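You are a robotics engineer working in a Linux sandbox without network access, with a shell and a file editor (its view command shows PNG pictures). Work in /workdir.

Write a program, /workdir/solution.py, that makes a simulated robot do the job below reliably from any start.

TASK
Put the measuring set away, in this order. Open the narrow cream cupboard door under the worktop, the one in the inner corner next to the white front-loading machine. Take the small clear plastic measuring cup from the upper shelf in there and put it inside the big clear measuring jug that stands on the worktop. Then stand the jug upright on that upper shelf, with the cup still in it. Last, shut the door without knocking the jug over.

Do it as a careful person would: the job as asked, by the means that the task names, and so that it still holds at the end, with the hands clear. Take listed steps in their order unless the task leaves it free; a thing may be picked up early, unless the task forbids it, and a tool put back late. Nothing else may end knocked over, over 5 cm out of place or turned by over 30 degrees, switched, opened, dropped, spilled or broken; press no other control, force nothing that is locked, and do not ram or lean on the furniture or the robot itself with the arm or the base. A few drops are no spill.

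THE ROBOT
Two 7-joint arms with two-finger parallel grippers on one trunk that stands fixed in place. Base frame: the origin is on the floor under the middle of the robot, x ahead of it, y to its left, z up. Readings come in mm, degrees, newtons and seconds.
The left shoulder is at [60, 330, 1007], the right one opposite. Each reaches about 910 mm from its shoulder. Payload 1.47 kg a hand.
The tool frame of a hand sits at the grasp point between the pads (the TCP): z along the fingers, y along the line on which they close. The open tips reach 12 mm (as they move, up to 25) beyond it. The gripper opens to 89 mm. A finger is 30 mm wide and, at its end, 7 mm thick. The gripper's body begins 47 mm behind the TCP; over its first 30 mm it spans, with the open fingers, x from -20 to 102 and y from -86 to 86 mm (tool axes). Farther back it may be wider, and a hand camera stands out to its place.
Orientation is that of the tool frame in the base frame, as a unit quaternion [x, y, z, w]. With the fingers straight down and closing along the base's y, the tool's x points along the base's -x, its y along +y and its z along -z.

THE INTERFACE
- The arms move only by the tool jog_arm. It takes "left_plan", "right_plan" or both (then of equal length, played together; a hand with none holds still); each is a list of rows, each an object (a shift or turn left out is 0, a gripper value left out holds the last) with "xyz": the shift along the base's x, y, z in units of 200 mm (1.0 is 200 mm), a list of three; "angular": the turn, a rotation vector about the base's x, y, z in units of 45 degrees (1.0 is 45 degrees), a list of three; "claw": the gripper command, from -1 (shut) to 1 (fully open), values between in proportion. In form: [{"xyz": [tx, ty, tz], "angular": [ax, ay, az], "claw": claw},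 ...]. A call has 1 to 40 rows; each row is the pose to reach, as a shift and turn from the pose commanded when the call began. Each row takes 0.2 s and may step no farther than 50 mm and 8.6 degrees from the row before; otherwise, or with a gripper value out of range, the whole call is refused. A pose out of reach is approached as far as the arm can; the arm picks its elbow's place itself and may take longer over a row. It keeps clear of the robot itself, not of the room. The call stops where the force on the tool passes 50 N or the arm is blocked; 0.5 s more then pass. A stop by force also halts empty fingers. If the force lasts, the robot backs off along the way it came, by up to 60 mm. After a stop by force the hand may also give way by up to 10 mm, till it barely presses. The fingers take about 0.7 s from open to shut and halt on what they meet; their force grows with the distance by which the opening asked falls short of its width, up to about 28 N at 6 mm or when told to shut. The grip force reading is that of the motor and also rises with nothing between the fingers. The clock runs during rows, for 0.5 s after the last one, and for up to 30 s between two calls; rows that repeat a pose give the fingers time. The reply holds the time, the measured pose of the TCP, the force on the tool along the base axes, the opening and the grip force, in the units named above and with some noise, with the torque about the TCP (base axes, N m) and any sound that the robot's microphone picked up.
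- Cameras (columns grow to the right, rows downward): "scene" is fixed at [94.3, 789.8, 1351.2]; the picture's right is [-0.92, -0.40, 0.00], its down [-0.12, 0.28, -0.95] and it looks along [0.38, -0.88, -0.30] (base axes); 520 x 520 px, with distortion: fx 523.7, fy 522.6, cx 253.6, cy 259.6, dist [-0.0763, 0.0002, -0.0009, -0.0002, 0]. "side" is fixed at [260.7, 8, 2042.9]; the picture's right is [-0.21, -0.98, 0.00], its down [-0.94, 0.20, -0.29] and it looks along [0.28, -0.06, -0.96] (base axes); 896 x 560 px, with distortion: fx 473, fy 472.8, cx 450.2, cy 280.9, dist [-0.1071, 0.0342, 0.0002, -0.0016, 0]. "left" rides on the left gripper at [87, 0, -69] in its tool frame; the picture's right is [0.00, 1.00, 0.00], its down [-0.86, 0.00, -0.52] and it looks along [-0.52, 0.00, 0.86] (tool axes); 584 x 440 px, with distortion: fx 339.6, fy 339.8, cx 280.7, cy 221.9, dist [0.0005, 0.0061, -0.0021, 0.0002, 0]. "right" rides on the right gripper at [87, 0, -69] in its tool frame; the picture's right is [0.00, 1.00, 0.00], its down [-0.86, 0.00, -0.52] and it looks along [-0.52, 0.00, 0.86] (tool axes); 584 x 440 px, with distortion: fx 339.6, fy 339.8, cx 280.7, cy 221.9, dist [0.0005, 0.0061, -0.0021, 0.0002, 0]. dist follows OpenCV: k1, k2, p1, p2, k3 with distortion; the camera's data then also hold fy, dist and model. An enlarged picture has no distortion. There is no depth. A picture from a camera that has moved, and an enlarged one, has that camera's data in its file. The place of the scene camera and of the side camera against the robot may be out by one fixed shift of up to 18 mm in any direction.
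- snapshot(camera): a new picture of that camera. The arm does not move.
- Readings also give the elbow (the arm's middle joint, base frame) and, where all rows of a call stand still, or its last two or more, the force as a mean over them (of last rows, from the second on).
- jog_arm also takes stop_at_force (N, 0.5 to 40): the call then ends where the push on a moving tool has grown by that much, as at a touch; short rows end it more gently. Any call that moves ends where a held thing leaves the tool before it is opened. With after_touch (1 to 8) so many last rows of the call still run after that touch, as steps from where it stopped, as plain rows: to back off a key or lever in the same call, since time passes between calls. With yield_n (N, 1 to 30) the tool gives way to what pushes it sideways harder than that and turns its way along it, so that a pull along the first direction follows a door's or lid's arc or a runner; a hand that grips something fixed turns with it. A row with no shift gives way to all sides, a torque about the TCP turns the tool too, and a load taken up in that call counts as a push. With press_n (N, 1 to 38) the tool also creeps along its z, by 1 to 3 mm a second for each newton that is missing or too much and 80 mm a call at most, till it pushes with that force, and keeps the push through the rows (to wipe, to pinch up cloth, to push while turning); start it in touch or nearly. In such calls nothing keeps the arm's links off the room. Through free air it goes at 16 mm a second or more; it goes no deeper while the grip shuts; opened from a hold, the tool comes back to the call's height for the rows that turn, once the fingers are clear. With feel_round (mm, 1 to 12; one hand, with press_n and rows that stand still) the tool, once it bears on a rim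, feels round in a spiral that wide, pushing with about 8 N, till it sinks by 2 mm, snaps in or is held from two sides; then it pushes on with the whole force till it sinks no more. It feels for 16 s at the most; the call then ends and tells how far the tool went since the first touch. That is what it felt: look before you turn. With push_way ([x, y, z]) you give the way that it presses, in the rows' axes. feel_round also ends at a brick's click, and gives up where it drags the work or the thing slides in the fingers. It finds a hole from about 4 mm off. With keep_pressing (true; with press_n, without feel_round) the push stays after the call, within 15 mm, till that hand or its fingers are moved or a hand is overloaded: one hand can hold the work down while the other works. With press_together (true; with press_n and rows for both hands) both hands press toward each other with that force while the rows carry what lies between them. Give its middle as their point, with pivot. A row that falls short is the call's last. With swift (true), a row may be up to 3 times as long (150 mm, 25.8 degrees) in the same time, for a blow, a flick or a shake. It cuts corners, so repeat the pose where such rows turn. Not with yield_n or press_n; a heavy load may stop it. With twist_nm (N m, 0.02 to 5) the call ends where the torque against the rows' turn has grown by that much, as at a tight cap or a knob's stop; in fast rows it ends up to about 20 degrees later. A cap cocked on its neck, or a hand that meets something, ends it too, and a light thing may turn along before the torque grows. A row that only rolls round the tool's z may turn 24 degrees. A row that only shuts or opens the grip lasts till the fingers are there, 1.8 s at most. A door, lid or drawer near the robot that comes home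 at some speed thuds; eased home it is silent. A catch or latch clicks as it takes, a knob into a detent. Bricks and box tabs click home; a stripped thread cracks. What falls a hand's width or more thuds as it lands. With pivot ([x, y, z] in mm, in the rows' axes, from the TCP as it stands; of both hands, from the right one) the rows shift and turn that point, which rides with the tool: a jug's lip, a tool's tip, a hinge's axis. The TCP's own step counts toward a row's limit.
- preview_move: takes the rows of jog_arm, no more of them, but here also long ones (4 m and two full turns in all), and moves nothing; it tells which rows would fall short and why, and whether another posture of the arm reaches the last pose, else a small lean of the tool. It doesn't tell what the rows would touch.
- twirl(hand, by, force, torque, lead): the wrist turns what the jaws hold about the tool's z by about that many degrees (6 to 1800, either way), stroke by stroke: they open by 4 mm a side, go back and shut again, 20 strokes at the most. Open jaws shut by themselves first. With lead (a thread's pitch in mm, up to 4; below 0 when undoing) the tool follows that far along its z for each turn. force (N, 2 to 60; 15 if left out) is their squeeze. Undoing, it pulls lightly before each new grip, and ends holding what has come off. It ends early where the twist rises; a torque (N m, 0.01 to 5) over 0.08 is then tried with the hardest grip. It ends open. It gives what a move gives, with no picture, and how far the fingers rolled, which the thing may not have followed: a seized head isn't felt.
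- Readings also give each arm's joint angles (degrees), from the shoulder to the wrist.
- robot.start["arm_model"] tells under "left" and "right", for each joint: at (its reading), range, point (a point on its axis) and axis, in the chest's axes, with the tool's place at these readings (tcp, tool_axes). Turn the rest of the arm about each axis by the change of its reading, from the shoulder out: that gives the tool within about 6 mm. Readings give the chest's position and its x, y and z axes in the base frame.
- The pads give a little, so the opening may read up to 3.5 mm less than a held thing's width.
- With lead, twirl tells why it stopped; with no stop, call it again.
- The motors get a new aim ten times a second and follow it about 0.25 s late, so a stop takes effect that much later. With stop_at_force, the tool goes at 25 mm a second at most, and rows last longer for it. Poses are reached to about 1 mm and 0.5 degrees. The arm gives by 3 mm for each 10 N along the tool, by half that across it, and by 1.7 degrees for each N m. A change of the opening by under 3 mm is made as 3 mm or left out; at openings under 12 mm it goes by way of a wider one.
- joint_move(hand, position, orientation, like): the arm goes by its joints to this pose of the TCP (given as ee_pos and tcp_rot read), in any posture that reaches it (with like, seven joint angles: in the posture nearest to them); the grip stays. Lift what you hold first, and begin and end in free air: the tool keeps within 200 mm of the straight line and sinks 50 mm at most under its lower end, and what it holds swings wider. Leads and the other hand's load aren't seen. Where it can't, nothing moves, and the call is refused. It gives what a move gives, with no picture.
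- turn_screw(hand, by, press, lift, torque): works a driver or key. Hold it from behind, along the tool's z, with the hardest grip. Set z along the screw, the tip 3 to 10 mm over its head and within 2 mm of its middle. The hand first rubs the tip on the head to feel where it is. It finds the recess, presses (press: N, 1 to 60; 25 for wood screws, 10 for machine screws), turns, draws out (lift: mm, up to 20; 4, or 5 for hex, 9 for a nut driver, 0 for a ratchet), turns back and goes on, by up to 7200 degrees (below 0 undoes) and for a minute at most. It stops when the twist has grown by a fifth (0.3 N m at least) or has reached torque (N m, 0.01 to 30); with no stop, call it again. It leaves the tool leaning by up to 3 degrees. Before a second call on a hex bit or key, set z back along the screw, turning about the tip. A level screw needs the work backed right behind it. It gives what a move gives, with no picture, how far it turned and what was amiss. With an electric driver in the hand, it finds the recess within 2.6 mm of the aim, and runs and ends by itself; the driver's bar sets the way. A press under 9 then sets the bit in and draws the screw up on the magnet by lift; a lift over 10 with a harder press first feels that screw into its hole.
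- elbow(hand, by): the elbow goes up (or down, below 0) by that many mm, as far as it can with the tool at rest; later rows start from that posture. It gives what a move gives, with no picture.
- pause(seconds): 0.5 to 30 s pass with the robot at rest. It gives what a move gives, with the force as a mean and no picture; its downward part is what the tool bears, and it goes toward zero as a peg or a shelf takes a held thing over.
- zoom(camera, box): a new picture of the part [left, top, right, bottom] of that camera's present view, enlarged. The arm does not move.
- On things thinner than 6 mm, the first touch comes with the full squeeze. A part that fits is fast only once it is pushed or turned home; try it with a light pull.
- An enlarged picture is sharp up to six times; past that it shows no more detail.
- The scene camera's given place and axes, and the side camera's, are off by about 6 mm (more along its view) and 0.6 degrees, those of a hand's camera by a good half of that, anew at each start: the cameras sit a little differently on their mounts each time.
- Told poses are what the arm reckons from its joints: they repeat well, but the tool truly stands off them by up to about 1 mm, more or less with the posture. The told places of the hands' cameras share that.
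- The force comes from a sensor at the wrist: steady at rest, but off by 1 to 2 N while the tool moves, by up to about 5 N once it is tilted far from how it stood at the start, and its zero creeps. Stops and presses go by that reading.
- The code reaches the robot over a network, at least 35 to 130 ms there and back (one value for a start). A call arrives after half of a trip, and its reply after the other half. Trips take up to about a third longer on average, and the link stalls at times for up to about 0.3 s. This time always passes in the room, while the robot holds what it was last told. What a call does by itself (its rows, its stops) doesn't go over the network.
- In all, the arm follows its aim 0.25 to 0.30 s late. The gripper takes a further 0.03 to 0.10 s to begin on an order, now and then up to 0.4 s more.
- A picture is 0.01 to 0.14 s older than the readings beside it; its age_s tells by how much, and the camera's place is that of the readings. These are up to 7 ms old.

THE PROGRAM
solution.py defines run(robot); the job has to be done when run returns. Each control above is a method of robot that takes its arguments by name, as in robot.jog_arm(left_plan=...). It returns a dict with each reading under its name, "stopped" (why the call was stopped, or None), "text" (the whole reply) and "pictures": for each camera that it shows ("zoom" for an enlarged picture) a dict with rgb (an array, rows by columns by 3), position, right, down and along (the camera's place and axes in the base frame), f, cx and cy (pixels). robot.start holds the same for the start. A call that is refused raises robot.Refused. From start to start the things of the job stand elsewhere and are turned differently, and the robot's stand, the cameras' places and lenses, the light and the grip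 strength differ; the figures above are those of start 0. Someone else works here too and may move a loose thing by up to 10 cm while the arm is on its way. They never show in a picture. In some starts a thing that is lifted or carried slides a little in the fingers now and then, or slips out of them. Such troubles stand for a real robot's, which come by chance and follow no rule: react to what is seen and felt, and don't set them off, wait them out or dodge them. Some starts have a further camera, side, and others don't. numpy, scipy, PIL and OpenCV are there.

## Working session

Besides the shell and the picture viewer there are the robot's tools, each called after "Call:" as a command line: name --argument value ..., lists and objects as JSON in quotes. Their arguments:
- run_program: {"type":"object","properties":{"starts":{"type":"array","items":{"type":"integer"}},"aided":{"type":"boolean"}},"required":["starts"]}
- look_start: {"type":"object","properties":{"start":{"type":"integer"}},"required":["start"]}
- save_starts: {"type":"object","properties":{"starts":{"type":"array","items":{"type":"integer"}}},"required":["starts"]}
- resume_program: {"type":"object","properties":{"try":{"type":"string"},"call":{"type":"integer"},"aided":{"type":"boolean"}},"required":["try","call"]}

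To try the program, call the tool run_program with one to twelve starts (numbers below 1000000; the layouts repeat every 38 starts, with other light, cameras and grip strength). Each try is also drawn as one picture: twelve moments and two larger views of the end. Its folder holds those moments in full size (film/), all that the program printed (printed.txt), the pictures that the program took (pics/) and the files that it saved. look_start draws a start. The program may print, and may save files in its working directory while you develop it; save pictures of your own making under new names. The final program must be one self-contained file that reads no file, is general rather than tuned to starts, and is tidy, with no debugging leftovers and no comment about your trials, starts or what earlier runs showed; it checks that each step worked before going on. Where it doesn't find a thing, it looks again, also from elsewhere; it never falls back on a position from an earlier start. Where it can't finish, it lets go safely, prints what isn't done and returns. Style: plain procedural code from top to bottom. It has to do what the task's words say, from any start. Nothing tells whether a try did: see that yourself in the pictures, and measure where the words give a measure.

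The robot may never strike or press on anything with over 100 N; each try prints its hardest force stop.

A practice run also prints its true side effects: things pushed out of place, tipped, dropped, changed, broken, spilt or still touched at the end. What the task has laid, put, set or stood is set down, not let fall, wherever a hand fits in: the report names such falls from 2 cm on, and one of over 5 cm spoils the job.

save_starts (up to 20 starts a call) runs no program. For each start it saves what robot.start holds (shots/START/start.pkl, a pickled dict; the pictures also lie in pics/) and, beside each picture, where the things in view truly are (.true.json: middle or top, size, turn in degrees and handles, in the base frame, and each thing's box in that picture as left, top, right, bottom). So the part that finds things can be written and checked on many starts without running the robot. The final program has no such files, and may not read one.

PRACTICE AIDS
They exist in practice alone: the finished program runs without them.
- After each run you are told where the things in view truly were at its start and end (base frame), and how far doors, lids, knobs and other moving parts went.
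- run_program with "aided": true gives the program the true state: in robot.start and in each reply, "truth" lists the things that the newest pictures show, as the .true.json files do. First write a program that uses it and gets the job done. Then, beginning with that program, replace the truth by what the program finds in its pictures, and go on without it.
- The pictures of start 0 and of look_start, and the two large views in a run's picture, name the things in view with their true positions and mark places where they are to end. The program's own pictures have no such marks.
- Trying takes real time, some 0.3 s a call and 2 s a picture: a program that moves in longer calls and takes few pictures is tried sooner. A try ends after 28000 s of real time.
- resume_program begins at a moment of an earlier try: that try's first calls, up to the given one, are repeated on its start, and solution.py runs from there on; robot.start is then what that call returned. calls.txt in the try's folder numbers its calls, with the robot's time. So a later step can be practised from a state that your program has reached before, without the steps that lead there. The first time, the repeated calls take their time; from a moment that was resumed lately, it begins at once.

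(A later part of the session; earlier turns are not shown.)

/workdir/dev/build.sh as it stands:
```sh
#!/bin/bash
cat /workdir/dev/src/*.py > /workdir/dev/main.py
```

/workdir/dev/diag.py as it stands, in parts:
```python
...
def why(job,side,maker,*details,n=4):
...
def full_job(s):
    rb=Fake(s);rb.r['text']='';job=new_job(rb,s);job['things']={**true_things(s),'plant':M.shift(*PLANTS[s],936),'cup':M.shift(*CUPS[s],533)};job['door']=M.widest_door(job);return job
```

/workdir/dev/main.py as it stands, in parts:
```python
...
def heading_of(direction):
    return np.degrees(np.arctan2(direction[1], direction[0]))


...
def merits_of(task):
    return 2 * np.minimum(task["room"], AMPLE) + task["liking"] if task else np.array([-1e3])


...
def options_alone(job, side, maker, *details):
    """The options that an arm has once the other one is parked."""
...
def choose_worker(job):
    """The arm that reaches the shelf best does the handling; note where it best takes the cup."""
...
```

```bash
cd /workdir/dev; cat src/10_head.py src/20_plan.py | cut -c1-130 | head -c 29000
```

```text
"""Put the measuring set away: open the corner cupboard, put the small cup into the jug,
stand the jug on the upper shelf and shut the door.

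A cup that stands deeper than the fingers reach is first drawn forward under the upturned jug.
The cup is then taken out by its sides, stood on the worktop, and lowered into the jug on spread
fingers, since the hand doesn't fit into the jug around it.

Lengths are in mm, angles in degrees, poses are 4x4 matrices. All work is done in the room frame,
which is found from the pictures: its origin is on the floor under the door's hinge, x points into
the cupboard, y to the left (toward the white machine) and z up.
"""
import cv2
import numpy as np
from scipy import spatial
from scipy.sparse import csgraph
from scipy.spatial.transform import Rotation

SIDES = ("left", "right")

# The furniture.
WORKTOP, WORKTOP_UNDERSIDE, SHELF = 936.0, 896.0, 533.0
WALLS = np.array([-351.0, -18.0])
WORKTOP_CORNER = np.array([-21.0, 37.0])
DOOR_WIDTH, DOOR_THICKNESS, DOOR_TOP = 368.0, 18.0, 892.0
AJAR, DOOR_WIDEST = 22.0, 70.0
KNOB, KNOB_WIDTH = np.array([-24.0, -331.0, 852.0]), 33.0
FURNITURE = [
    ((-22, -1095, 896), (690, 700, 936)),       # worktop over the cupboard
    ((-2500, 37, 0), (0, 700, 945)),            # worktop over the machines
    ((-1300, -15, 0), (0, 700, 860)),           # machines with their controls
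    ((-1300, -55, 220), (-100, 700, 720)),      # their doors
    ((-2500, 320, 1380), (300, 700, 2400)),     # wall cupboards
    ((-2500, 400, 0), (700, 900, 2400)),        # wall and what stands along it
    ((-2, -1070, 0), (600, -369, 900)),         # next cupboard
    ((-42, -830, 832), (0, -770, 872)),         # its knob
    ((19, -400, 0), (600, -351, 900)),          # right wall of the corner cupboard
    ((19, -18, 0), (600, 700, 900)),            # left wall
    ((19, -400, 875), (600, 0, 900)),           # top rail
    ((63, -400, 0), (600, 0, 533)),             # upper shelf
]
DOOR = [((0, -DOOR_WIDTH, 170), (DOOR_THICKNESS, 0, DOOR_TOP)), ((-38, -348, 835), (0, -314, 869))]

# The loose things, in frames at the middle of their feet; the jug's x points to its handle.
CUP_HEIGHT, JUG_HEIGHT, JUG_RIM, JUG_FLOOR, JUG_TAPER, JUG_SPOUT = 75.0, 145.3, 59.7, 4.0, 4.5, 12.0
PROFILES = {"cup": [(14.5, 0), (21.7, CUP_HEIGHT)], "jug": [(44, 0), (49.2, 5), (JUG_RIM, JUG_HEIGHT)]}
HANDLE = np.array([[58, 134.5, 11, 5.5], [80, 132.6, 11.4, 5.5], [92, 126.6, 11.4, 5.5], [96.8, 112, 11.2, 5.5],
                   [92.8, 37, 11.2, 5], [92.8, 30, 7, 3.5], [92.8, 27, 0, 0]])      # x, z, half width, half thickness
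# What stands for them in planning: upright posts (x, radius, height), and balls (x, y, z, radius) when carried.
POSTS = {"cup": [(0, 24, 75)], "jug": [(0, 62, 145), (-45, 28, 145), (85, 18, 135)], "plant": [(0, 110, 230)]}
LOADS = {"cup": [(0, 0, 14, 23), (0, 0, 40, 22), (0, 0, 64, 25)],
         "jug": [(-12, 0, 12, 36), (0, 0, 55, 53), (0, 0, 90, 56), (-58, 0, 132, 14), (86, 0, 120, 18), (93, 0, 34, 14)]
         + [(radius * np.cos(angle), radius * np.sin(angle), z, 15)
            for radius, z in ((36, 13), (46, 132)) for angle in np.radians(range(0, 360, 45))]}
CUP_GAP, JUG_GAP, SPREAD_GAP, HANDLE_WIDTH = 66.0, 48.0, 17.0, 22.0     # openings of the fingers
NEAREST_EDGE = 42.0     # the least x at which the jug stands safely on the worktop
CUP_PLAY = 30.0         # how far from the middle of the jug's mouth the cup still passes in
SLIP = 10.0             # how far the jug may move in the fingers before its way is planned anew

# Holds on the jug's handle: the tool's pitch, the height of the grip, and how far beyond the TCP the handle lies.
SHELVING_HOLDS = [(20, 58, 10), (35, 64, 10), (50, 80, 10)]
DRAWING_HOLDS = [(25, 75, 10), (10, 65, 10), (-6, 55, 10)]
FINGERTIP_HOLD = (-15, 44, 16)

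# The robot: boxes in the base frame, rows of balls (link, from, to, radius) on the upright arm,
# measured from its shoulder, and balls (x, y, z, radius) in the tool frame.
TRUNK = [((-145, -480, 675), (172, 480, 740)), ((-90, -90, 0), (90, 90, 700)),
         ((-140, -30, 700), (-80, 30, 1600)), ((-150, -100, 1520), (0, 100, 1635))]
ARM = [(0, (0, 0, -110), (0, 0, 0), 48), (0, (0, 50, 0), (0, 50, 0), 50),
       (1, (0, 75, 0), (0, 75, 100), 50), (1, (0, 38, 145), (0, 38, 145), 48), (1, (0, 0, 125), (0, 0, 200), 47),
       (2, (25, 10, 245), (52, 20, 293), 47), (2, (52, -25, 293), (52, -25, 293), 47),
       (3, (52, -65, 293), (0, -55, 375), 45), (3, (-10, -25, 415), (-10, -25, 415), 43),
       (3, (-25, 0, 405), (-25, 0, 500), 42),
       (4, (-25, -20, 535), (-25, -52, 595), 36),
       (5, (-25, -45, 635), (-25, 25, 635), 41), (5, (-62, 10, 655), (-62, 10, 655), 42),
       (5, (-101, 0, 625), (-101, 0, 720), 41)]
HAND = [(0, 14, -130, 40), (0, -14, -130, 40), (0, 24, -98, 33), (0, -24, -98, 33), (0, 32, -68, 24),
        (0, -32, -68, 24), (0, 0, -68, 24), (-36, 0, -108, 27), (94, 0, -81, 22), (62, 0, -105, 14)]
ARM_BALLS = np.array([(link, *centre, radius) for link, a, b, radius in ARM
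                      for centre in np.linspace(a, b, 1 + int(np.ceil(np.linalg.norm(np.subtract(a, b)) / radius)))])
CAMERA = np.array([[0, -0.856, -0.517, 87], [1, 0, 0, 0], [0, -0.517, 0.856, -69], [0, 0, 0, 1]])
FINGER_OUTLINE = [(15, 7.5, -3), (15, 7.5, 10.5), (15, 2, 10.5), (13, 0, 10.5),
                  (-13, 0, 10.5), (-14.5, 0, 8), (-14.5, 0, -27)]          # as the camera sees it; y outside the pad
FINGER_SECTIONS = [(0, 0, 8), (38, 0, 14), (48, 0, 32), (75, 10, 60)]      # behind the tip; from, to outside the pad
WIDE_OPEN = 89.0
STRIDES = np.array([4, 4, 3, 3, 1.5, 1.5, 0.7])     # mm that the arm sweeps for a degree of each joint
SPACING = np.array([3, 4, 2, 3, 2, 4, 2])           # how much each joint counts in telling postures apart

# Pictures: weights of the logarithms of red, green and blue by which things stand out, and the blurs of a search.
GREYER, YELLOWER, DARKER, UNTINTED = (-1, 0, 1), (0.5, 0.5, -1), (-1, -1, -1), (0, 0, 0)
BLURS = (6.0, 3.0, 1.5, 0.6)

# How a level is looked over: its middle, half its size, and the camera's distances, yaws, pitches and rolls.
LOOKOUTS = {WORKTOP: ((280, -280), (300, 580), (680, 830), (-30, 50), (35, 50), (-30, 30)),
            SHELF: ((270, -185), (205, 150), (520, 660), (-5, 22), (26, 40), (-180, 180))}

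# Margins of a planned motion: the least that is accepted, and what counts as ample.
LEAST, AMPLE = 10.0, 30.0
DICE = 9        # random numbers that pick one of a task's ways
LEAD_IN = 7     # steps of a way that lead from the cupboard's mouth to the work inside


# ---------------------------------------------------------------- poses

def shift(x=0.0, y=0.0, z=0.0):
    x, y, z = np.broadcast_arrays(x, y, z)
    pose = np.tile(np.eye(4), x.shape + (1, 1))
    pose[..., :3, 3] = np.stack([x, y, z], -1)
    return pose


def spin(axis, degrees):
    i, j = {"x": (1, 2), "y": (2, 0), "z": (0, 1)}[axis]
    angle = np.radians(degrees)
    pose = np.tile(np.eye(4), np.shape(angle) + (1, 1))
    pose[..., i, i] = pose[..., j, j] = np.cos(angle)
    pose[..., j, i] = np.sin(angle)
    pose[..., i, j] = -np.sin(angle)
    return pose


def aim(yaw, pitch, roll=0.0):
    """A tool that points along yaw and pitch degrees below level; with no roll its camera is on top."""
    return spin("z", yaw) @ spin("y", np.add(pitch, 90)) @ spin("z", np.add(roll, 180))


def heading_of(direction):
    return np.degrees(np.arctan2(direction[1], direction[0]))


def apply(pose, points):
    return points @ np.swapaxes(pose[..., :3, :3], -1, -2) + pose[..., None, :3, 3]


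def difference(a, b):
    """The shift and the rotation vector that lead from pose a to pose b."""
    turn = b[..., :3, :3] @ np.swapaxes(a[..., :3, :3], -1, -2)
    vector = Rotation.from_matrix(turn.reshape(-1, 3, 3)).as_rotvec(degrees=True)
    return b[..., :3, 3] - a[..., :3, 3], vector.reshape(turn.shape[:-1])


def between(a, b, step=25.0, turn_step=5.0):
    """Poses on the straight way from a (left out) to b."""
    move, turn = difference(a, b)
    count = max(1, int(np.ceil(max(np.linalg.norm(move) / step, np.linalg.norm(turn) / turn_step))))
    part = np.arange(1, count + 1)[:, None] / count
    poses = shift(*(a[:3, 3] + part * move).T)
    poses[:, :3, :3] = Rotation.from_rotvec(part * turn, degrees=True).as_matrix() @ a[:3, :3]
    return poses


# ---------------------------------------------------------------- kinematics

def upright_arm(start, side):
    """The arm's joint axes and tool pose in the base frame with all joints at zero."""
    model = start["arm_model"][side]
    points = np.array(model["point"]) + start["chest position"]
    axes = np.array(model["axis"]) / np.linalg.norm(model["axis"], axis=1)[:, None]
    tool = shift(*np.add(model["tcp"], start["chest position"]))
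    tool[:3, :3] = Rotation.from_matrix(np.transpose(model["tool_axes"])).as_matrix()
    for i in range(7):
        back = np.eye(4)
        back[:3, :3] = Rotation.from_rotvec(-axes[i] * model["at"][i], degrees=True).as_matrix()
        back = shift(*points[i]) @ back @ shift(*-points[i])
        points[i:], axes[i:], tool = apply(back, points[i:]), axes[i:] @ back[:3, :3].T, back @ tool
    return {"points": points, "axes": axes, "tool": tool, "balls": ARM_BALLS[:, 1:4] + points[0],
            "range": np.transpose(model["range"])}


def set_room(job, room):
    """Take the room frame's pose in the base frame, and express both arms in the room frame."""
    base = np.linalg.inv(room)
    job["room"], job["base"], job["arms"] = room, base, {}
    for side in SIDES:
        arm = upright_arm(job["start"], side)
        job["arms"][side] = {"points": apply(base, arm["points"]), "axes": arm["axes"] @ base[:3, :3].T,
                             "tool": base @ arm["tool"], "balls": apply(base, arm["balls"]), "range": arm["range"]}


def link_frames(arm, joints):
    """For many postures at once: each link's turn, and where its joint's point has gone."""
    sines, cosines = np.sin(np.radians(joints)), np.cos(np.radians(joints))
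    turn = np.tile(np.eye(3), (len(joints), 1))
    point = np.tile(arm["points"][0], len(joints))
    turns, points = [], []
    for i, (x, y, z) in enumerate(arm["axes"]):
        point = point + turn @ (arm["points"][i] - arm["points"][max(i - 1, 0)])
        cross = np.array([[0, -z, y], [z, 0, -x], [-y, x, 0]])
        once = turn @ cross
        turn = turn + sines[:, i].repeat(3)[:, None] * once + (1 - cosines[:, i]).repeat(3)[:, None] * (once @ cross)
        turns.append(turn)
        points.append(point)
    return turns, points


def forward(arm, joints):
    """Tool poses and Jacobians (lengths in units of 300 mm) of many postures."""
    turns, points = link_frames(arm, joints)
    pose = shift(*(points[6] + turns[6] @ (arm["tool"][:3, 3] - arm["points"][6])).reshape(-1, 3).T)
    pose[:, :3, :3] = (turns[6] @ arm["tool"][:3, :3]).reshape(-1, 3, 3)
    axes = np.stack([turn @ axis for turn, axis in zip(turns, arm["axes"])], -1).reshape(-1, 3, 7)
    levers = (pose[:, :3, 3:] - np.stack(points, -1).reshape(-1, 3, 7)) / 300
    return pose, np.concatenate([np.cross(axes, levers, axis=1), axes], 1)


def least_motion(jacobian, error, damping=1e-4):
    """The smallest joint motion that takes up the error, and how far the posture is from a singular one."""
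    transposed = np.swapaxes(jacobian, 1, 2)
    inverse = np.linalg.inv(jacobian @ transposed + np.reshape(damping, (-1, 1, 1)) * np.eye(6))
    return np.degrees(transposed @ (inverse @ error[..., None]))[..., 0], np.einsum("nii->n", inverse) ** -0.5


def solve(arm, joints, poses):
    """Postures that reach the poses, searched from the given ones, and by how much each misses."""
    for _ in range(22):
        reached, jacobian = forward(arm, joints)
        move, turn = difference(reached, poses)
        error = np.hstack([move / 300, np.radians(turn)])
        size = np.linalg.norm(error, axis=1)
        change = least_motion(jacobian, error, 1e-4 + 0.02 * size ** 2)[0]
        change *= 35 / np.maximum(35, np.abs(change).max(1, keepdims=True))
        joints = np.clip(joints + change, arm["range"][0] + 6, arm["range"][1] - 6)
    return joints, size


def follow(arm, joints, ways):
    """The postures that jog_arm goes through along ways of tool poses, and their distance from singular."""
    joints = np.broadcast_to(joints, (len(ways), 7))
    postures, eases = [], []
    for poses in np.swapaxes(ways, 0, 1):
        for _ in range(2):
            reached, jacobian = forward(arm, joints)
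            turn = poses[:, :3, :3] @ np.swapaxes(reached[:, :3, :3], 1, 2)
            turn = (turn - np.swapaxes(turn, 1, 2))[:, [2, 0, 1], [1, 2, 0]] / 2
            error = np.hstack([(poses[:, :3, 3] - reached[:, :3, 3]) / 300, turn])
            change, ease = least_motion(jacobian, error)
            joints = joints + change.clip(-25, 25)
        postures.append(joints)
        eases.append(ease - np.maximum(np.linalg.norm(error, axis=1) - 0.05, 0))
    return np.stack(postures, 1), np.stack(eases, 1)


def elbow_height(arm, joints):
    return link_frames(arm, joints)[1][3][2::3]


def raising(arm, joints):
    """The joint motion, one degree long, that raises the elbow and leaves the tool at rest."""
    free = np.linalg.svd(forward(arm, joints)[1])[2][:, -1]
    return free * np.sign(elbow_height(arm, joints + free) - elbow_height(arm, joints))[:, None]


def swing(arm, joints, wanted):
    """The postures passed as the elbow swings toward the wanted ones, at most to its highest or lowest place."""
    poses = forward(arm, joints)[0][:, None]
    postures, eases = [], []
    for left in range(5, 0, -1):
        free = raising(arm, joints)
        ahead = joints + free * (((wanted - joints) * free).sum(1, keepdims=True) / left).clip(-25, 25)
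        posture, ease = follow(arm, ahead, poses)
        onward = raising(arm, posture[:, 0])
        before, after = (elbow_height(arm, at + way) - elbow_height(arm, at - way)
                         for at, way in ((joints, free), (posture[:, 0], onward)))
        steep = (before > 0.1) & (after > np.minimum(before, 0.5)) & ((free * onward).sum(1) > 0)
        joints = np.where(steep[:, None], posture[:, 0], joints)
        postures.append(joints)
        eases.append(ease[:, 0])
    return np.stack(postures, 1), np.stack(eases, 1)


# ---------------------------------------------------------------- clearance

def tip_reach(gap):
    """How far the finger tips stand beyond the TCP at this opening."""
    return 25 - 13 * (gap / WIDE_OPEN) ** 2


def finger_balls(gap):
    tip = tip_reach(gap)
    return [(x, sign * (gap / 2 + out), tip - back, radius) for sign in (1, -1) for x, out, back, radius in
            ((8, 3, 7, 7), (-8, 3, 7, 7), (0, 3, 28, 14), (0, 12, 55, 15), (0, 28, 80, 15))]


def body_balls(arm, joints, riding):
    """Centres (3, postures, balls) and radii of the arm's balls and of those that ride with the tool."""
    turns, points = link_frames(arm, joints)
    parts = [(turns[i] @ (arm["balls"][ARM_BALLS[:, 0] == i] - arm["points"][i]).T + points[i][:, None])
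             for i in range(6)]
    parts.append(turns[6] @ (apply(arm["tool"], riding[:, :3]) - arm["points"][6]).T + points[6][:, None])
    centres = np.hstack(parts).reshape(len(joints), 3, -1).transpose(1, 0, 2)
    radii = np.concatenate([ARM_BALLS[:, 4], riding[:, 3]])
    return np.ascontiguousarray(centres, np.float32), radii.astype(np.float32)


def box_distance(centres, boxes):
    nearest = np.float32(1e4)
    for low, high in boxes:
        x, y, z = (np.abs(c - (a + b) / 2) - (b - a) / 2 for c, a, b in zip(centres, low, high))
        outside = np.sqrt(np.maximum(x, 0) ** 2 + np.maximum(y, 0) ** 2 + np.maximum(z, 0) ** 2)
        nearest = np.minimum(nearest, outside + np.minimum(np.maximum(np.maximum(x, y), z), 0))
    return nearest


def thing_distance(centres, name, pose):
    nearest = np.float32(1e4)
    for along, radius, height in POSTS[name]:
        x, y, z = apply(pose, np.array([[along, 0, height / 2]]))[0].tolist()
        out = np.sqrt((centres[0] - x) ** 2 + (centres[1] - y) ** 2) - radius
        over = np.abs(centres[2] - z) - height / 2
        outside = np.sqrt(np.maximum(out, 0) ** 2 + np.maximum(over, 0) ** 2)
        nearest = np.minimum(nearest, outside + np.minimum(np.maximum(out, over), 0))
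    return nearest


def ball_distance(a, a_radii, b, b_radii):
    squares = (a * a).sum(0)[:, :, None] + (b * b).sum(0)[:, None] - 2 * a.transpose(1, 2, 0) @ b.transpose(1, 0, 2)
    return ((np.sqrt(np.maximum(squares, 0)) - b_radii).min(2) - a_radii).min(1)


def margins(job, side, postures, eases, gap, load=None, door=None, busy=()):
    """How much room each posture (ways, steps) has: to the room, the robot, its limits and singularities.

    The hand's way is known better than the arm's, so its distances count more. The hand may touch the
    things that it is busy with; the door only with its fingers.
    """
    arm, other = job["arms"][side], SIDES[side == "left"]
    joints = postures.reshape(-1, 7)
    riding = np.array(HAND + finger_balls(gap))
    hand, fingers, held = len(ARM_BALLS), len(ARM_BALLS) + len(HAND), len(ARM_BALLS) + len(riding)
    centres, radii = body_balls(arm, joints, riding if load is None else np.vstack([riding, load]))

    angle = np.radians(np.broadcast_to(job["door"] if door is None else door, postures.shape[:2]))
    sine, cosine = (f(angle).reshape(-1, 1).astype(np.float32) for f in (np.sin, np.cos))
    x, y, z = centres
    room = box_distance((cosine * x - sine * y, sine * x + cosine * y, z), DOOR)
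    if "door" in busy:
        room[:, fingers:held] = 1e4
    room = np.minimum(room, box_distance(centres, FURNITURE + job["unseen"]))
    for name, pose in job["things"].items():
        count = hand if name in busy else len(radii)
        room[:, :count] = np.minimum(room[:, :count], thing_distance(centres[:, :, :count], name, pose))
    room -= radii
    if busy:
        room[:, hand:] *= 2
        room[:, fingers:held] *= 2

    link = np.concatenate([ARM_BALLS[:, 0], np.full(len(radii) - hand, 6)])
    frame = job["room"].astype(np.float32)
    in_base = np.tensordot(frame[:3, :3], centres[:, :, link > 0], 1) + frame[:3, 3, None, None]
    resting = body_balls(job["arms"][other], joints_of(job, other)[None], np.array(HAND + finger_balls(WIDE_OPEN)))
    outer, inner, middle, some = link >= 5, link <= 1, (link == 2) | (link == 3), np.flatnonzero(link > 1)[::2]
    least = np.min([
        room[:, link > 0].min(1),
        (box_distance(in_base, TRUNK) - radii[link > 0]).min(1) - 10,
        ball_distance(centres[:, :, some], radii[some], resting[0][:, :, ::2], resting[1][::2]) - 45,
        ball_distance(centres[:, :, outer], radii[outer], centres[:, :, inner], radii[inner]) - 10,
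        ball_distance(centres[:, :, hand:], radii[hand:], centres[:, :, middle], radii[middle]) - 5,
        3 * (np.minimum(joints - arm["range"][0], arm["range"][1] - joints).min(1) - 4),
        400 * (eases.ravel() - 0.08)], 0)
    return least.reshape(postures.shape[:2])


# ---------------------------------------------------------------- planning

def spread(dice, *ranges):
    """Columns of dice (numbers from 0 to 1), each spread over its range (low, high)."""
    return [low + (high - low) * dice[:, i:i + 1] for i, (low, high) in enumerate(ranges)]


def make_task(ways, gap, key=0, liking=0.0, load=None, door=None, busy=(), slack=0.0):
    """Alternative ways (choices, steps, 4, 4) of doing one thing.

    Key is the step that is hardest to reach; slack is by how much a step may fall short of the usual margins.
    """
    return {"ways": ways, "gap": gap, "key": key, "liking": np.ravel(liking) + np.zeros(len(ways)),
            "load": load, "door": door, "busy": busy, "slack": slack}


def task_margins(job, side, task, ways, joints):
    """The least margin along each way when it is begun in the given posture."""
    postures, eases = follow(job["arms"][side], joints, ways)
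    room = margins(job, side, postures, eases, task["gap"], task["load"], task["door"], task["busy"]) + task["slack"]
    return np.minimum(room.min(1), margins(job, side, postures[:, :1], eases[:, :1], task["gap"], task["load"])[:, 0])


def try_dice(job, side, task, seeds):
    """Search a posture for each way of the task; the ways that got one, the postures and their margins."""
    arm, key = job["arms"][side], task["key"]
    joints, error = solve(arm, seeds, task["ways"][:, key])
    kept = np.argsort(error)[:max(100, np.sum(error < 3e-3))]
    ease = least_motion(forward(arm, joints[kept])[1], np.zeros(6))[1] - error[kept]
    door = None if task["door"] is None else task["door"][key]
    at_key = margins(job, side, joints[kept, None], ease, task["gap"], task["load"], door, task["busy"])[:, 0]
    roomy = np.argsort(-np.minimum(at_key, AMPLE), kind="stable")[:200]
    kept = kept[roomy]
    begins = follow(arm, joints[kept], task["ways"][kept, key::-1])[0][:, -1]
    room = np.maximum(task_margins(job, side, task, task["ways"][kept], begins), np.minimum(at_key[roomy], AMPLE) - 60)
    return kept, joints[kept], begins, room


def best_of_each_kind(postures, merit, count):
    """The best postures, shared out among the ways in which the wrist can be bent and wound."""
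    order = np.argsort(-merit)
    kinds = (postures[order, 4:] > 0) @ [1, 2, 4]
    ranks = (kinds[:, None] == np.arange(8)).cumsum(0)[np.arange(len(order)), kinds]
    return order[np.argsort(ranks * 150 / count - merit[order])[:count]]


def options(job, side, maker, *details):
    """Breed ways in which this arm can do a task, each with a posture to begin in; None if there are none."""
    random = job["random"]
    dice, seeds = random.random((2000, DICE)), random.uniform(*job["arms"][side]["range"], (2000, 7))
    stock = job["stock"].get((side, maker), np.zeros((0, DICE + 7)))[-300:]
    dice[:len(stock)], seeds[:len(stock)] = stock[:, :DICE], stock[:, DICE:]
    pool, bests = [], [-1e3] * 3
    for generation in range(40):
        task = maker(job, dice, *details)
        kept, joints, begins, room = try_dice(job, side, task, seeds)
        pool.append((dice[kept], joints, begins, room, task["ways"][kept], task["liking"][kept]))
        dice, joints, begins, room, ways, liking = (np.concatenate(part) for part in zip(*pool))
        merit = 2 * np.minimum(room, AMPLE) + (liking - liking.max()) * (room.max() > 2 * LEAST)
        parents = best_of_each_kind(joints, merit + random.gumbel(0, 3, len(room)), 30)
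        job["stock"][side, maker] = np.vstack([stock, np.hstack([dice, joints])[parents]])
        bests.append(room.max())
        plenty = generation > 1 and np.sum(room > AMPLE) > 120 or generation > 10 and bests[-1] > 2 * LEAST
        if plenty or bests[-1] + 5 * (bests[-1] - bests[-4]) < generation - 45:
            break
        parents, strays = np.resize(parents, 200), random.random((2, 200, 1)) ** 1.5
        dice = 1 - np.abs(1 - np.abs(dice[parents] + random.normal(size=(200, DICE)) * 0.15 * strays[0]))
        seeds = joints[parents] + random.normal(size=(200, 7)) * 20 * strays[1]
    good = room > LEAST
    if not good.any():
        return None
    return {**task, "ways": ways[good], "liking": liking[good], "begins": begins[good], "room": room[good]}


def merits_of(task):
    return 2 * np.minimum(task["room"], AMPLE) + task["liking"] if task else np.array([-1e3])


def tipped(poses, up, wanted):
    """The poses tipped so that their direction up (tool frame) points as wanted."""
    now = poses[..., :3, :3] @ up
    axis = np.cross(now, wanted)
    sine = np.linalg.norm(axis, axis=-1, keepdims=True) + 1e-9
    tips = Rotation.from_rotvec((axis / sine * np.arctan2(sine, (now * wanted).sum(-1, keepdims=True))).reshape(-1, 3))
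    poses = poses.copy()
    poses[..., :3, :3] = tips.as_matrix().reshape(*poses.shape[:-2], 3, 3) @ poses[..., :3, :3]
    return poses


def free_margins(job, side, postures, eases):
    """Margins of travel from the present posture, with what the hand holds, allowing for the gaps between steps."""
    room = margins(job, side, postures, eases, job["travel gap"], held_balls(job))
    strides = np.abs(np.diff(postures, axis=1, prepend=postures[:, :1])) @ STRIDES
    leaving = np.maximum(LEAST + 5 - room[:, :1], 0) * np.maximum(1 - strides.cumsum(1) / 150, 0)
    return room + leaving - np.maximum(strides - 25, 0) / 2, strides.sum(1)


def load_balls(name, grasp, lowest=-1e3):
    """The balls of a thing, from a lowest level up, in the tool frame; grasp is the tool in the thing's frame."""
    balls = np.array(LOADS[name], float)
    balls[:, 2] = np.maximum(balls[:, 2], balls[:, 3] + lowest)
    return np.hstack([apply(np.linalg.inv(grasp), balls[:, :3]), balls[:, 3:]])


def held_balls(job):
    return None if job["held"] is None else load_balls(*job["held"])


def upward(job):
    """The direction, in the tool frame, that has to stay about upright in travel; None if none has to."""
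    return job["held"][1][2, :3] if job["held"] is not None and not job["turning over"] else None


def leg_poses(job, side, begins, ends):
    """Tool poses along straight lines from posture to posture; what the hand holds is not tipped on the way."""
    part = np.linspace(0, 1, 16)[:, None]
    part = part - 0.08 * np.sin(2 * np.pi * part)
    lines = begins[:, None] + part * (ends - begins)[:, None]
    poses = forward(job["arms"][side], lines.reshape(-1, 7))[0].reshape(len(ends), -1, 4, 4)
    up = upward(job)
    if up is None:
        return poses
    return tipped(poses, up, ((1 - part) * (poses[:, :1, :3, :3] @ up) + part * (poses[:, -1:, :3, :3] @ up)))


def leg_costs(job, side, begins, ends):
    """Play through legs of a route, the tool's way first and then a swing of the elbow; tight ones cost more."""
    arm = job["arms"][side]
    moved = follow(arm, begins, leg_poses(job, side, begins, ends))
    postures, eases = (np.concatenate(part, 1) for part in zip(moved, swing(arm, moved[0][:, -1], ends)))
    room, length = free_margins(job, side, postures, eases)
    least = room.min(1) - np.maximum(np.abs(postures[:, -1] - ends) @ STRIDES - 15, 0)
    return np.where(least > LEAST, 150 + length + 5 * np.maximum(AMPLE + 5 - least, 0) ** 2, np.inf)


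def stopovers(job, side, begins, ends):
    """Free postures scattered between the begins and the ends, some drawn to the space before the door."""
    arm, random, count = job["arms"][side], job["random"], len(begins)
    seeds = begins + random.beta(0.7, 0.4, (count, 1)) * (ends - begins)
    seeds += random.normal(size=(count, 7)) * random.uniform(2, 25, (count, 1))
    poses = forward(arm, seeds)[0]
    porch = random.uniform([-330, -380, 700], [-120, -120, 1200], (count, 3))
    poses[:, :3, 3] += random.uniform(-0.3, 1.2, (count, 1)).clip(0, 1) * (porch - poses[:, :3, 3])
    if upward(job) is not None:
        poses = tipped(poses, upward(job), np.array([0, 0, 1.0]))
    joints, error = solve(arm, seeds, poses)
    room = margins(job, side, *follow(arm, joints, poses[:, None]), job["travel gap"], held_balls(job))[:, 0]
    return joints[(error < 3e-3) & (room > random.uniform(LEAST + 4, AMPLE + 10, count))][:60]


def trodden_postures(job, side):
    """The postures of earlier routes in which what the hand holds is about upright."""
    postures = np.array(job["trodden"][side])
    if upward(job) is None:
        return postures
    return postures[forward(job["arms"][side], postures)[0][:, 2, :3] @ upward(job) > 0.92]


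def goal_postures(job, side, task):
    """Some of the task's ways, their postures (also mirrored at the shoulder), and what each costs in merit."""
    twins = (task["begins"] * [1, -1, 1, 1, 1, 1, 1] + [0, 180, 0, 180, 180, 180, 180]) % 360 - 180
    postures = np.vstack([task["begins"], twins])
    loss = 25 * np.tile(merits_of(task).max() - merits_of(task), 2)
    far = np.abs(postures - joints_of(job, side)) @ STRIDES + 1e4 * (np.abs(postures).max(1) > 170)
    picks = best_of_each_kind(postures, job["random"].gumbel(0, 6, len(far)) - (loss + far / 2) / 25, 70)
    return task["ways"][picks % len(twins)], postures[picks], loss[picks]


def next_legs(nodes, costs, spent, left, start):
    """Untried legs that may join the two nets, or add a posture to one; short ones first, least tried ends first."""
    apart = spatial.distance.cdist(nodes * SPACING, nodes * SPACING, "cityblock")
    reached, leads = np.isfinite(spent), np.isfinite(left)
    behind = np.where(reached, spent, (spent + apart).min(1))[:, None]
    ahead = np.where(leads, left, (left + apart).min(1))
    hopeful = (costs == 0) & (apart > 0) & (behind + apart / 2 + ahead + 150 < left[start])
    hopeful[:start] = False
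    delay = apart + 12 * (np.isinf(costs).sum(1)[:, None] + np.isinf(costs).sum(0))
    legs = [(start, 0)]
    for kind, haste in ((np.outer(reached, leads), 1), (np.outer(reached, ~reached), 0), (np.outer(~leads, leads), 0)):
    
```

```bash
cd /workdir/dev; cat t20.py; cat ed.py; cat diag.py | head -60
```

```text
"""offline flow test with a kinematic stand-in"""
from diag import *
import sys,io,contextlib
np.set_printoptions(precision=0,suppress=True,linewidth=200)
pr=M.plan_route
def plan(job,side,task):
    r=pr(job,side,task)
    if not r: print('X',end='')
    return r
M.plan_route=plan
def loc(job,side,name,*a): job['sure'][name]=True;return True
M.locate=loc
M.measure_grasp=lambda job,side:True
M.cup_on_fingers=lambda job,side:True
M.snapshot=lambda job,side:None
M.fit_standing=lambda job,v,n,g,l:(g,True)
hc=M.handle_choices
def h(job,holds,maker,*d):
    r=hc(job,holds,maker,*d);print(' '+maker.__name__[:5],[round(t['room'].max()) for g,t in r],end='');return r
M.handle_choices=h
pk=M.pick
def pick(job,side,name,task):
    job['robot'].width=42 if task and task['gap']==66 else 8;print('|'+side[0].upper()+name,'' if task else 'NOTASK',end='');return pk(job,side,name,task)
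M.pick=pick
rj=M.restage_jug
def restage(job,wish):
    job['robot'].width=8;a=M.difference(job['things']['jug'],wish);rj(job,wish);b=M.difference(job['things']['jug'],wish)
    print(f"|{job['holder'] and job['holder'][0]}RJ {np.linalg.norm(a[0]):.0f}/{a[1][2]:.0f}>{np.linalg.norm(b[0]):.0f}/{b[1][2]:.0f}",end='')
M.restage_jug=restage
for s in [int(a) for a in sys.argv[1:]]:
    job=full_job(s%38);job['random']=np.random.default_rng(s);job['worker']=job['holder']=None;job['sure']={'cup':True,'jug':True};t=time.time();o=io.StringIO()
    with contextlib.redirect_stdout(o): ok=M.nest_cup(job) and M.shelve_jug(job)
    print(s,ok,round(job['robot'].r['clock']),round(time.time()-t),o.getvalue()[:260],flush=True)
"""put(file, text): replace the top-level functions defined in text; drop(file, names); sub(file, old, new)"""
import re,subprocess
def span(s,name):
    m=re.search(r'^def '+name+r'\(',s,re.M)
    if not m: return None
    n=re.search(r'^(def |# ----|[A-Z_]+[ ,])',s[m.end():],re.M)
    return m.start(),(m.end()+n.start() if n else len(s))
def path(f):
    import glob;return glob.glob('/workdir/dev/src/'+f+'*')[0]
def put(f,text,after=None):
    p=path(f);s=open(p).read();last=after
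    for part in re.split(r'^(?=def )',text,flags=re.M)[1:]:
        name=re.match(r'def (\w+)',part).group(1);part=part.rstrip()+'\n\n\n';sp=span(s,name)
        if sp is None: e=span(s,last)[1] if last else len(s);sp=(e,e)
        s=s[:sp[0]]+part+s[sp[1]:];last=name
    open(p,'w').write(s);build()
def drop(f,*names):
    p=path(f);s=open(p).read()
    for n in names: a,b=span(s,n);s=s[:a]+s[b:]
    open(p,'w').write(s);build()
def sub(f,old,new):
    p=path(f);s=open(p).read();assert old in s,old;open(p,'w').write(s.replace(old,new));build()
def build(): subprocess.run('/workdir/dev/build.sh')
from sim import *
import inspect,re
src=inspect.getsource(M.margins).replace('def margins','def parts').replace('least = np.min([','least = np.array([').replace('0.08)], 0)','0.08)])').replace('return least.reshape(postures.shape[:2])','return least.reshape((7,)+postures.shape[:2]),room.reshape(postures.shape[:2]+(-1,))')
exec(src,M.__dict__)
NAMES='room trunk other self1 self2 limit ease'.split()
def why(job,side,maker,*details,n=4):
    L=M.LEAST;M.LEAST=-500
    task=M.options_alone(job,side,maker,*details);M.LEAST=L
    if not task: print('none');return
    other=M.SIDES[side=='left'];P,l=M.parking_postures(job,job['random'].random((200,7)),other)
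    job={**job,'reading':{**job['reading'],other+'_joint angles':P[np.argmax(l)]}}
    o=np.argsort(-task['room'])[:n]
    post,e=M.follow(job['arms'][side],task['begins'][o],task['ways'][o])
    p,room=M.parts(job,side,post,e,task['gap'],task['load'],task['door'],task['busy'])
    for i,k in enumerate(o):
        X=task['ways'][k,task['key']]
        print(side,round(task['room'][k]),' '.join(f'{NAMES[j]}={p[j,i].min():.0f}@{p[j,i].argmin()}' for j in range(7)),'ball',room[i].min(0).argmin(),'p',np.round(X[:3,3]).tolist(),'z',np.round(X[:3,2],2).tolist(),np.round(post[i,task['key']]).astype(int).tolist())
from cups import *
def full_job(s):
    rb=Fake(s);rb.r['text']='';job=new_job(rb,s);job['things']={**true_things(s),'plant':M.shift(*PLANTS[s],936),'cup':M.shift(*CUPS[s],533)};job['door']=M.widest_door(job);return job
```

```bash
cd /workdir/dev; sed -n '/^def plan_route/,$p' src/20_plan.py; cat src/30_move.py
```

```text
def plan_route(job, side, task):
    """Grow nets of legs from here and from the task's beginnings until they meet; a way and the postures up to it."""
    ways, goals, loss = goal_postures(job, side, task)
    random, start = job["random"], len(goals)
    nodes = np.vstack([goals, joints_of(job, side), trodden_postures(job, side)])
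    costs, patience = np.zeros((len(nodes), len(nodes))), 0
    ideal = (np.abs(goals - nodes[start]) @ STRIDES + loss).min()
    for attempt in range(30):
        spent, before = csgraph.dijkstra(costs, indices=start, return_predecessors=True)
        left = (csgraph.dijkstra(costs.T, indices=np.arange(start)) + loss[:, None]).min(0)
        if left[start] < 1.2 * ideal + 450 + 40 * patience ** 2:
            break
        patience += np.isfinite(left[start])
        if attempt:
            ends = np.vstack([random.choice(part, 150) for part in (goals, nodes[np.isfinite(left)])])
            fresh = stopovers(job, side, random.choice(nodes[np.isfinite(spent)], len(ends)), random.permutation(ends))
            nodes, costs = np.vstack([nodes, fresh]), np.pad(costs, (0, len(fresh)))
            spent, left = (np.append(net, np.full(len(fresh), np.inf)) for net in (spent, left))
        a, b = next_legs(nodes, costs, spent, left, start)
        costs[a, b] = leg_costs(job, side, nodes[a], nodes[b])
    chain = [np.argmin(spent[:start] + loss)]
    while before[chain[0]] >= 0:
        chain.insert(0, before[chain[0]])
    if chain[0] != start:
        return None
    job["trodden"][side].extend(nodes[chain])
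    return {"way": ways[chain[-1]], "postures": nodes[chain]}


# ---------------------------------------------------------------- moving

def joints_of(job, side):
    return np.array(job["reading"][side + "_joint angles"], float)


def gap_of(job, side):
    return job["reading"][side + "_finger_gap"]


def tool_pose(job, side):
    pose = shift(*job["reading"][side + "_ee_pos"])
    pose[:3, :3] = Rotation.from_quat(job["reading"][side + "_tcp_rot"]).as_matrix()
    return job["base"] @ pose


def jog(job, side, poses, **stops):
    """One call of jog_arm through the poses; tells whether it ran to its end."""
    moves, turns = difference(job["room"] @ tool_pose(job, side), job["room"] @ poses)
    rows = [{"xyz": (move / 200).tolist(), "angular": (turn / 45).tolist()} for move, turn in zip(moves, turns)]
    job["reading"] = job["robot"].jog_arm(**{side + "_plan": rows}, **stops)
    return job["reading"]["stopped"] is None


def glide(job, side, poses, speed=30.0, **stops):
    """Move through the poses at up to speed mm a row, easing in and out; tells whether it got to the end."""
    way = [tool_pose(job, side)]
    for pose in np.reshape(poses, (-1, 4, 4)):
        way.extend(between(way[-1], pose, 1.0, 0.2))
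    rows, done = [], 0
    while done < len(way) - 1:
        done += int(min(speed, 3 + np.sqrt(20 * done), 2 + np.sqrt(12 * (len(way) - done))))
        rows.append(way[min(done, len(way) - 1)])
    return all(jog(job, side, part, **stops) for part in np.array_split(rows, (len(rows) + 39) // 40))


def retreat(job, side, way, speed=20.0):
    """Go back along a way, from wherever on it the hand is."""
    nearest = np.argmin(np.linalg.norm(difference(tool_pose(job, side), way)[0], axis=1))
    glide(job, side, way[max(nearest - 1, 0)::-1], speed)


def set_gap(job, side, gap):
    job["reading"] = job["robot"].jog_arm(**{side + "_plan": [{"claw": float(2 * gap / WIDE_OPEN - 1)}]})
    return gap_of(job, side)


def set_elbow(job, side, posture):
    """Swing the elbow toward a posture, if there is room; the robot stops 4 mm short of what is asked."""
    arm = job["arms"][side]
    for _ in range(2):
        now = joints_of(job, side)[None]
        postures, eases = swing(arm, now, posture)
        rise = float(elbow_height(arm, postures[:, -1])[0] - elbow_height(arm, now)[0])
        if (abs(rise) < 2 or np.abs(postures[:, -1] - now).max() < 2
                or free_margins(job, side, postures, eases)[0].min() < LEAST - 4):
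            return
        job["reading"] = job["robot"].elbow(hand=side, by=rise + 4 * np.sign(rise))


def settle_elbow(job, side, task, way):
    """Swing the elbow to where the way has the most room; tells whether that is enough."""
    arm, amounts = job["arms"][side], np.linspace(-60, 60, 41)
    joints = np.tile(joints_of(job, side), (len(amounts), 1))
    postures, eases = swing(arm, joints, joints + amounts[:, None] * raising(arm, joints))
    room = np.minimum(free_margins(job, side, postures, eases)[0].min(1),
                      task_margins(job, side, task, np.tile(way, (len(amounts), 1, 1, 1)), postures[:, -1]))
    best = np.argmax(np.minimum(room, AMPLE) - np.abs(amounts) / 10)
    if room[best] > LEAST - 2:
        set_elbow(job, side, postures[best, -1])
    return task_margins(job, side, task, way[None], joints_of(job, side))[0] > LEAST - 3


def make_room(job, side):
    """Go straight out of a tight spot, the way that gains the most room."""
    directions = job["random"].normal(size=(120, 3))
    lengths = np.linspace(0, 140, 15)
    moves = directions.T[:, :, None] / np.linalg.norm(directions, axis=1)[:, None] * lengths
    ways = shift(*moves) @ tool_pose(job, side)
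    postures, eases = follow(job["arms"][side], joints_of(job, side), ways)
    room = margins(job, side, postures, eases, gap_of(job, side), held_balls(job))
    lowest = np.minimum.accumulate(room, axis=1)
    merit = np.where(lowest > room[:, :1] - 1, np.minimum(room, 2 * AMPLE) - lengths / 6, -1e3)
    way, step = np.unravel_index(np.argmax(merit), merit.shape)
    if step and room[0, 0] < 1.5 * AMPLE:
        glide(job, side, ways[way, step], 20)


def drive(job, side, task, route):
    """Go along a planned route, checking on the way that the rest of it still has room and nothing has slid."""
    arm, held = job["arms"][side], job["held"]
    if held is None and abs(gap_of(job, side) - job["travel gap"]) > 4:
        set_gap(job, side, job["travel gap"])
    postures = route["postures"]
    for leg, posture in zip(leg_poses(job, side, postures[:-1], postures[1:]), postures[1:]):
        if free_margins(job, side, *follow(arm, joints_of(job, side), leg[None]))[0].min() < LEAST - 4:
            return False
        ran = glide(job, side, leg, 38 if held is None else 28)
        measure_grasp(job, side)
        if not (ran and holds_as(job, side, held)):
            return False
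        set_elbow(job, side, posture)
    move, turn = difference(tool_pose(job, side), route["way"][0])
    return np.linalg.norm(move) < 8 and np.linalg.norm(turn) < 3 and settle_elbow(job, side, task, route["way"])


def lose_hold(job, side):
    """Note that the held thing has left the hand; it is likely to be below it."""
    (name, grasp), job["held"] = job["held"], None
    x, y, z = (tool_pose(job, side) @ np.linalg.inv(grasp))[:3, 3]
    job["things"][name], job["sure"][name] = shift(x, y, SHELF if z < WORKTOP_UNDERSIDE else WORKTOP), False


def still_held(job, side):
    if job["held"] is not None and gap_of(job, side) < 1.5:
        lose_hold(job, side)
    return job["held"] is not None


def holds_as(job, side, held):
    """Whether what the hand held, if anything, still sits in it as it did."""
    return held is None or still_held(job, side) and slippage(job["held"][1], held[1]) < SLIP


def reach_with(job, side, task):
    """Bring one hand to the beginning of one of the task's ways; that way, or None."""
    held = job["held"]
    for _ in range(4 if task else 0):
        job["travel gap"] = task["gap"] if held is None else gap_of(job, side)
        make_room(job, side)
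        route = plan_route(job, side, task) or plan_route(job, side, task)
        if route is None:
            return None
        job["parked"].discard(side)
        arrived = drive(job, side, task, route)
        if not holds_as(job, side, held):
            return None
        if arrived:
            return route["way"]
    return None


def parking_postures(job, dice, side):
    """Folded postures, turned to various sides, and how well each keeps out of the corner."""
    postures = np.hstack(spread(dice, (-100, 40), (-35, -20), (0, 0), (75, 90), (0, 0), (95, 115), (-130, 130)))
    places = forward(job["arms"][side], postures)[0][:, :2, 3]
    return postures, np.minimum(np.linalg.norm(places - [-100, -300], axis=1), 620) / 5 - np.abs(postures[:, 0]) / 10


def parking_task(job, dice, side):
    postures, liking = parking_postures(job, dice, side)
    return make_task(forward(job["arms"][side], postures)[0][:, None], gap_of(job, side), liking=liking)


def park(job, side):
    if side not in job["parked"] and reach_with(job, side, options(job, side, parking_task, side)) is not None:
        job["parked"].add(side)


def options_alone(job, side, maker, *details):
    """The options that an arm has once the other one is parked."""
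    other = SIDES[side == "left"]
    if other not in job["parked"]:
        postures, liking = parking_postures(job, job["random"].random((200, 7)), other)
        job = {**job, "reading": {**job["reading"], other + "_joint angles": postures[np.argmax(liking)]}}
    return options(job, side, maker, *details)


def reach(job, maker, *details):
    """Bring the hand that suits a task best to its beginning; the hand and the way, or two None."""
    ranked = []
    for side in SIDES:
        task = options_alone(job, side, maker, *details)
        if task:
            ranked.append((merits_of(task).max() - 15 * (side in job["parked"]), side, task))
    for _, side, task in sorted(ranked, key=lambda entry: -entry[0]):
        park(job, SIDES[side == "left"])
        way = reach_with(job, side, task)
        if way is not None:
            return side, way
    return None, None
```

```bash
cd /workdir/dev; cat > t21.py <<'E'
from diag import *
import sys
np.set_printoptions(precision=0,suppress=True,linewidth=200)
for s in map(int,sys.argv[1:]):
    job=full_job(s);job['worker']=None;job['holder']=None
    M.choose_worker(job);side=job['worker']
    print(s,side,{k:v[:3,3] for k,v in job['things'].items()},M.heading_of(job['things']['jug'][:,0]),job['arms'][side]['points'][0])
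    t=M.options_alone(job,side,M.nesting_place_task)
    print(None if not t else (len(t['room']),t['room'].max(),t['ways'][np.argmax(M.merits_of(t)),-1,:3,3]))
    why(job,side,M.nesting_place_task)
E
python3 t21.py 29
```

```text
29 left {'jug': array([  73., -240.,  936.]), 'plant': array([ 290., -495.,  936.]), 'cup': array([ 100., -252.,  533.])} -16.843808551727427 [-696. -300. 1007.]
None
left -119 room=8@3 trunk=207@0 other=168@0 self1=301@1 self2=71@1 limit=-49@0 ease=-664@0 ball 35 p [72.0, -271.0, 1022.0] z [-0.0, -0.0, -1.0] [44, 74, 180, 9, -180, 129, -141]
left -125 room=6@4 trunk=207@0 other=163@3 self1=339@1 self2=79@1 limit=-51@0 ease=-690@0 ball 35 p [71.0, -299.0, 1022.0] z [0.0, -0.0, -1.0] [40, 75, -184, 11, 174, 130, -14]
left -125 room=5@3 trunk=207@0 other=152@2 self1=312@1 self2=82@1 limit=-49@0 ease=-691@0 ball 35 p [78.0, -277.0, 1022.0] z [-0.0, -0.0, -1.0] [46, 75, 181, 10, -178, 129, -130]
left -126 room=29@3 trunk=207@0 other=180@4 self1=295@3 self2=63@3 limit=-53@0 ease=-686@0 ball 35 p [74.0, -270.0, 1022.0] z [-0.0, -0.0, -1.0] [47, 75, 184, 11, -174, 130, -136]
```

```bash
cd /workdir/dev; cat > t21.py <<'E'
from diag import *
import sys
np.set_printoptions(precision=0,suppress=True,linewidth=200)
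for s in map(int,sys.argv[1:]):
    job=full_job(s);job['worker']=None;job['holder']=None
    M.choose_worker(job);side=job['worker']
    r=[]
    for sd in M.SIDES:
        t=M.options_alone(job,sd,M.into_jug_task);r.append((sd[0],job['arms'][sd]['points'][0,:2],None if not t else round(t['room'].max())))
    print(s,side,job['things']['jug'][:2,3],round(M.heading_of(job['things']['jug'][:,0])),r,flush=True)
E
(python3 t21.py $(seq 0 18) > o1.txt &  python3 t21.py $(seq 19 37) > o2.txt; wait); cat o1.txt o2.txt | sed 's/array//g'; sed -n '/^def restage_jug/,/^def leading_on/p;/^def nest_cup/,/^def shelve/p' src_035/70_steps.py
```

```text
0 right [156. -83.] 140 [('l', ([-696., -250.]), None), ('r', ([-229., -717.]), None)]
1 right [ 220. -309.] -155 [('l', ([-746., -200.]), None), ('r', ([-279., -667.]), 47)]
2 right [  66. -494.] -170 [('l', ([-896., -350.]), None), ('r', ([-429., -817.]), 62)]
3 right [ 307. -258.] -81 [('l', ([-746., -200.]), None), ('r', ([-279., -667.]), None)]
4 right [ 124. -226.] -118 [('l', ([-696., -250.]), None), ('r', ([-229., -717.]), 55)]
5 right [ 256. -133.] 104 [('l', ([-696., -250.]), None), ('r', ([-229., -717.]), None)]
6 right [  57. -117.] -122 [('l', ([-796., -250.]), None), ('r', ([-329., -716.]), None)]
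7 right [79.  2.] 168 [('l', ([-746., -200.]), None), ('r', ([-279., -667.]), None)]
8 right [ 127. -132.] -137 [('l', ([-696., -250.]), None), ('r', ([-229., -717.]), None)]
9 right [  80. -336.] -126 [('l', ([-696., -450.]), None), ('r', ([-229., -916.]), None)]
10 right [115.  40.] 68 [('l', ([-696., -250.]), None), ('r', ([-229., -717.]), None)]
11 right [  28. -174.] 84 [('l', ([-746., -200.]), None), ('r', ([-279., -667.]), 59)]
12 right [  81. -395.] 131 [('l', ([-696., -349.]), None), ('r', ([-229., -816.]), 62)]
13 left [  50. -242.] -62 [('l', ([-545., -195.]), 56), ('r', ([-545., -855.]), None)]
14 right [  87. -554.] 119 [('l', ([-746., -200.]), None), ('r', ([-279., -667.]), 62)]
15 right [  77. -163.] -153 [('l', ([-696., -250.]), None), ('r', ([-229., -717.]), 28)]
16 right [ 61. -39.] -100 [('l', ([-696., -250.]), None), ('r', ([-229., -717.]), None)]
17 right [ 333. -207.] -176 [('l', ([-696., -250.]), None), ('r', ([-229., -717.]), None)]
18 right [ 278. -366.] 126 [('l', ([-696., -250.]), None), ('r', ([-229., -717.]), 45)]
19 right [  79. -509.] 165 [('l', ([-746., -350.]), None), ('r', ([-279., -816.]), 62)]
20 right [46. 26.] -19 [('l', ([-746., -200.]), None), ('r', ([-279., -667.]), None)]
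21 right [ 207. -272.] -109 [('l', ([-746., -350.]), None), ('r', ([-279., -817.]), None)]
22 right [  89. -339.] -170 [('l', ([-846., -199.]), None), ('r', ([-379., -666.]), 45)]
23 right [  71. -136.] 31 [('l', ([-795., -250.]), None), ('r', ([-329., -716.]), None)]
24 right [  88. -207.] -44 [('l', ([-745., -300.]), None), ('r', ([-279., -767.]), None)]
25 right [173. -61.] 52 [('l', ([-746., -200.]), None), ('r', ([-279., -667.]), None)]
26 left [180.   8.] 170 [('l', ([-445., -195.]), None), ('r', ([-445., -855.]), None)]
27 right [147. -65.] 50 [('l', ([-696., -250.]), None), ('r', ([-229., -717.]), None)]
28 right [ 151. -243.] 134 [('l', ([-696., -349.]), None), ('r', ([-229., -816.]), None)]
29 left [  73. -240.] -17 [('l', ([-696., -300.]), None), ('r', ([-229., -767.]), 50)]
30 right [ 331. -263.] 19 [('l', ([-745., -300.]), None), ('r', ([-279., -766.]), None)]
31 right [ 127. -269.] -7 [('l', ([-745., -300.]), None), ('r', ([-279., -767.]), 17)]
32 right [ 197. -343.] 141 [('l', ([-696., -251.]), None), ('r', ([-229., -717.]), 62)]
33 right [ 204. -279.] 66 [('l', ([-696., -349.]), None), ('r', ([-229., -816.]), None)]
34 right [ 109. -140.] 59 [('l', ([-746., -200.]), None), ('r', ([-279., -667.]), None)]
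35 right [159. -86.] 132 [('l', ([-746., -200.]), None), ('r', ([-279., -667.]), None)]
36 right [  71. -139.] -65 [('l', ([-746., -299.]), None), ('r', ([-279., -766.]), None)]
37 right [ 197. -290.] 36 [('l', ([-696., -250.]), None), ('r', ([-229., -717.]), 53)]
def restage_jug(job, wish=None):
    """Move the jug to where the working arm can do more with it."""
    grasps = rim_grasp(*np.meshgrid(np.r_[-110:-49:10, 50:111:10], (-90, 90), np.r_[40:91:10])).reshape(-1, 4, 4)
    job["turning over"] = False
    for side in sorted(SIDES, key=lambda s: s != job["worker"]):
        task = options_alone(job, side, jug_task, grasps)
        if task:
            job["restaged"] += pick(job, side, "jug", task) and set_aside(job, side, wish)
            break
    if job["held"] is None:
        park(job, SIDES[job["worker"] == "left"])


def leading_on(job, task, held, next_task):
def nest_cup(job):
    """Bring the cup from the shelf into the jug."""
    for _ in range(14):
        if not (let_go(job) and know(job, "jug") and know(job, "cup")):
            return False
        if job["worker"] is None:
            choose_worker(job)
        if cup_is_in_jug(job):
            del job["things"]["cup"]
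            return True
        if in_cupboard(job["things"]["cup"]):
            if not fetch_cup(job):
                return False
        elif options_alone(job, job["worker"], into_jug_task):
            lower_cup_into_jug(job)
        else:
            restage_jug(job)
    return False


def shelve_jug(job):
```

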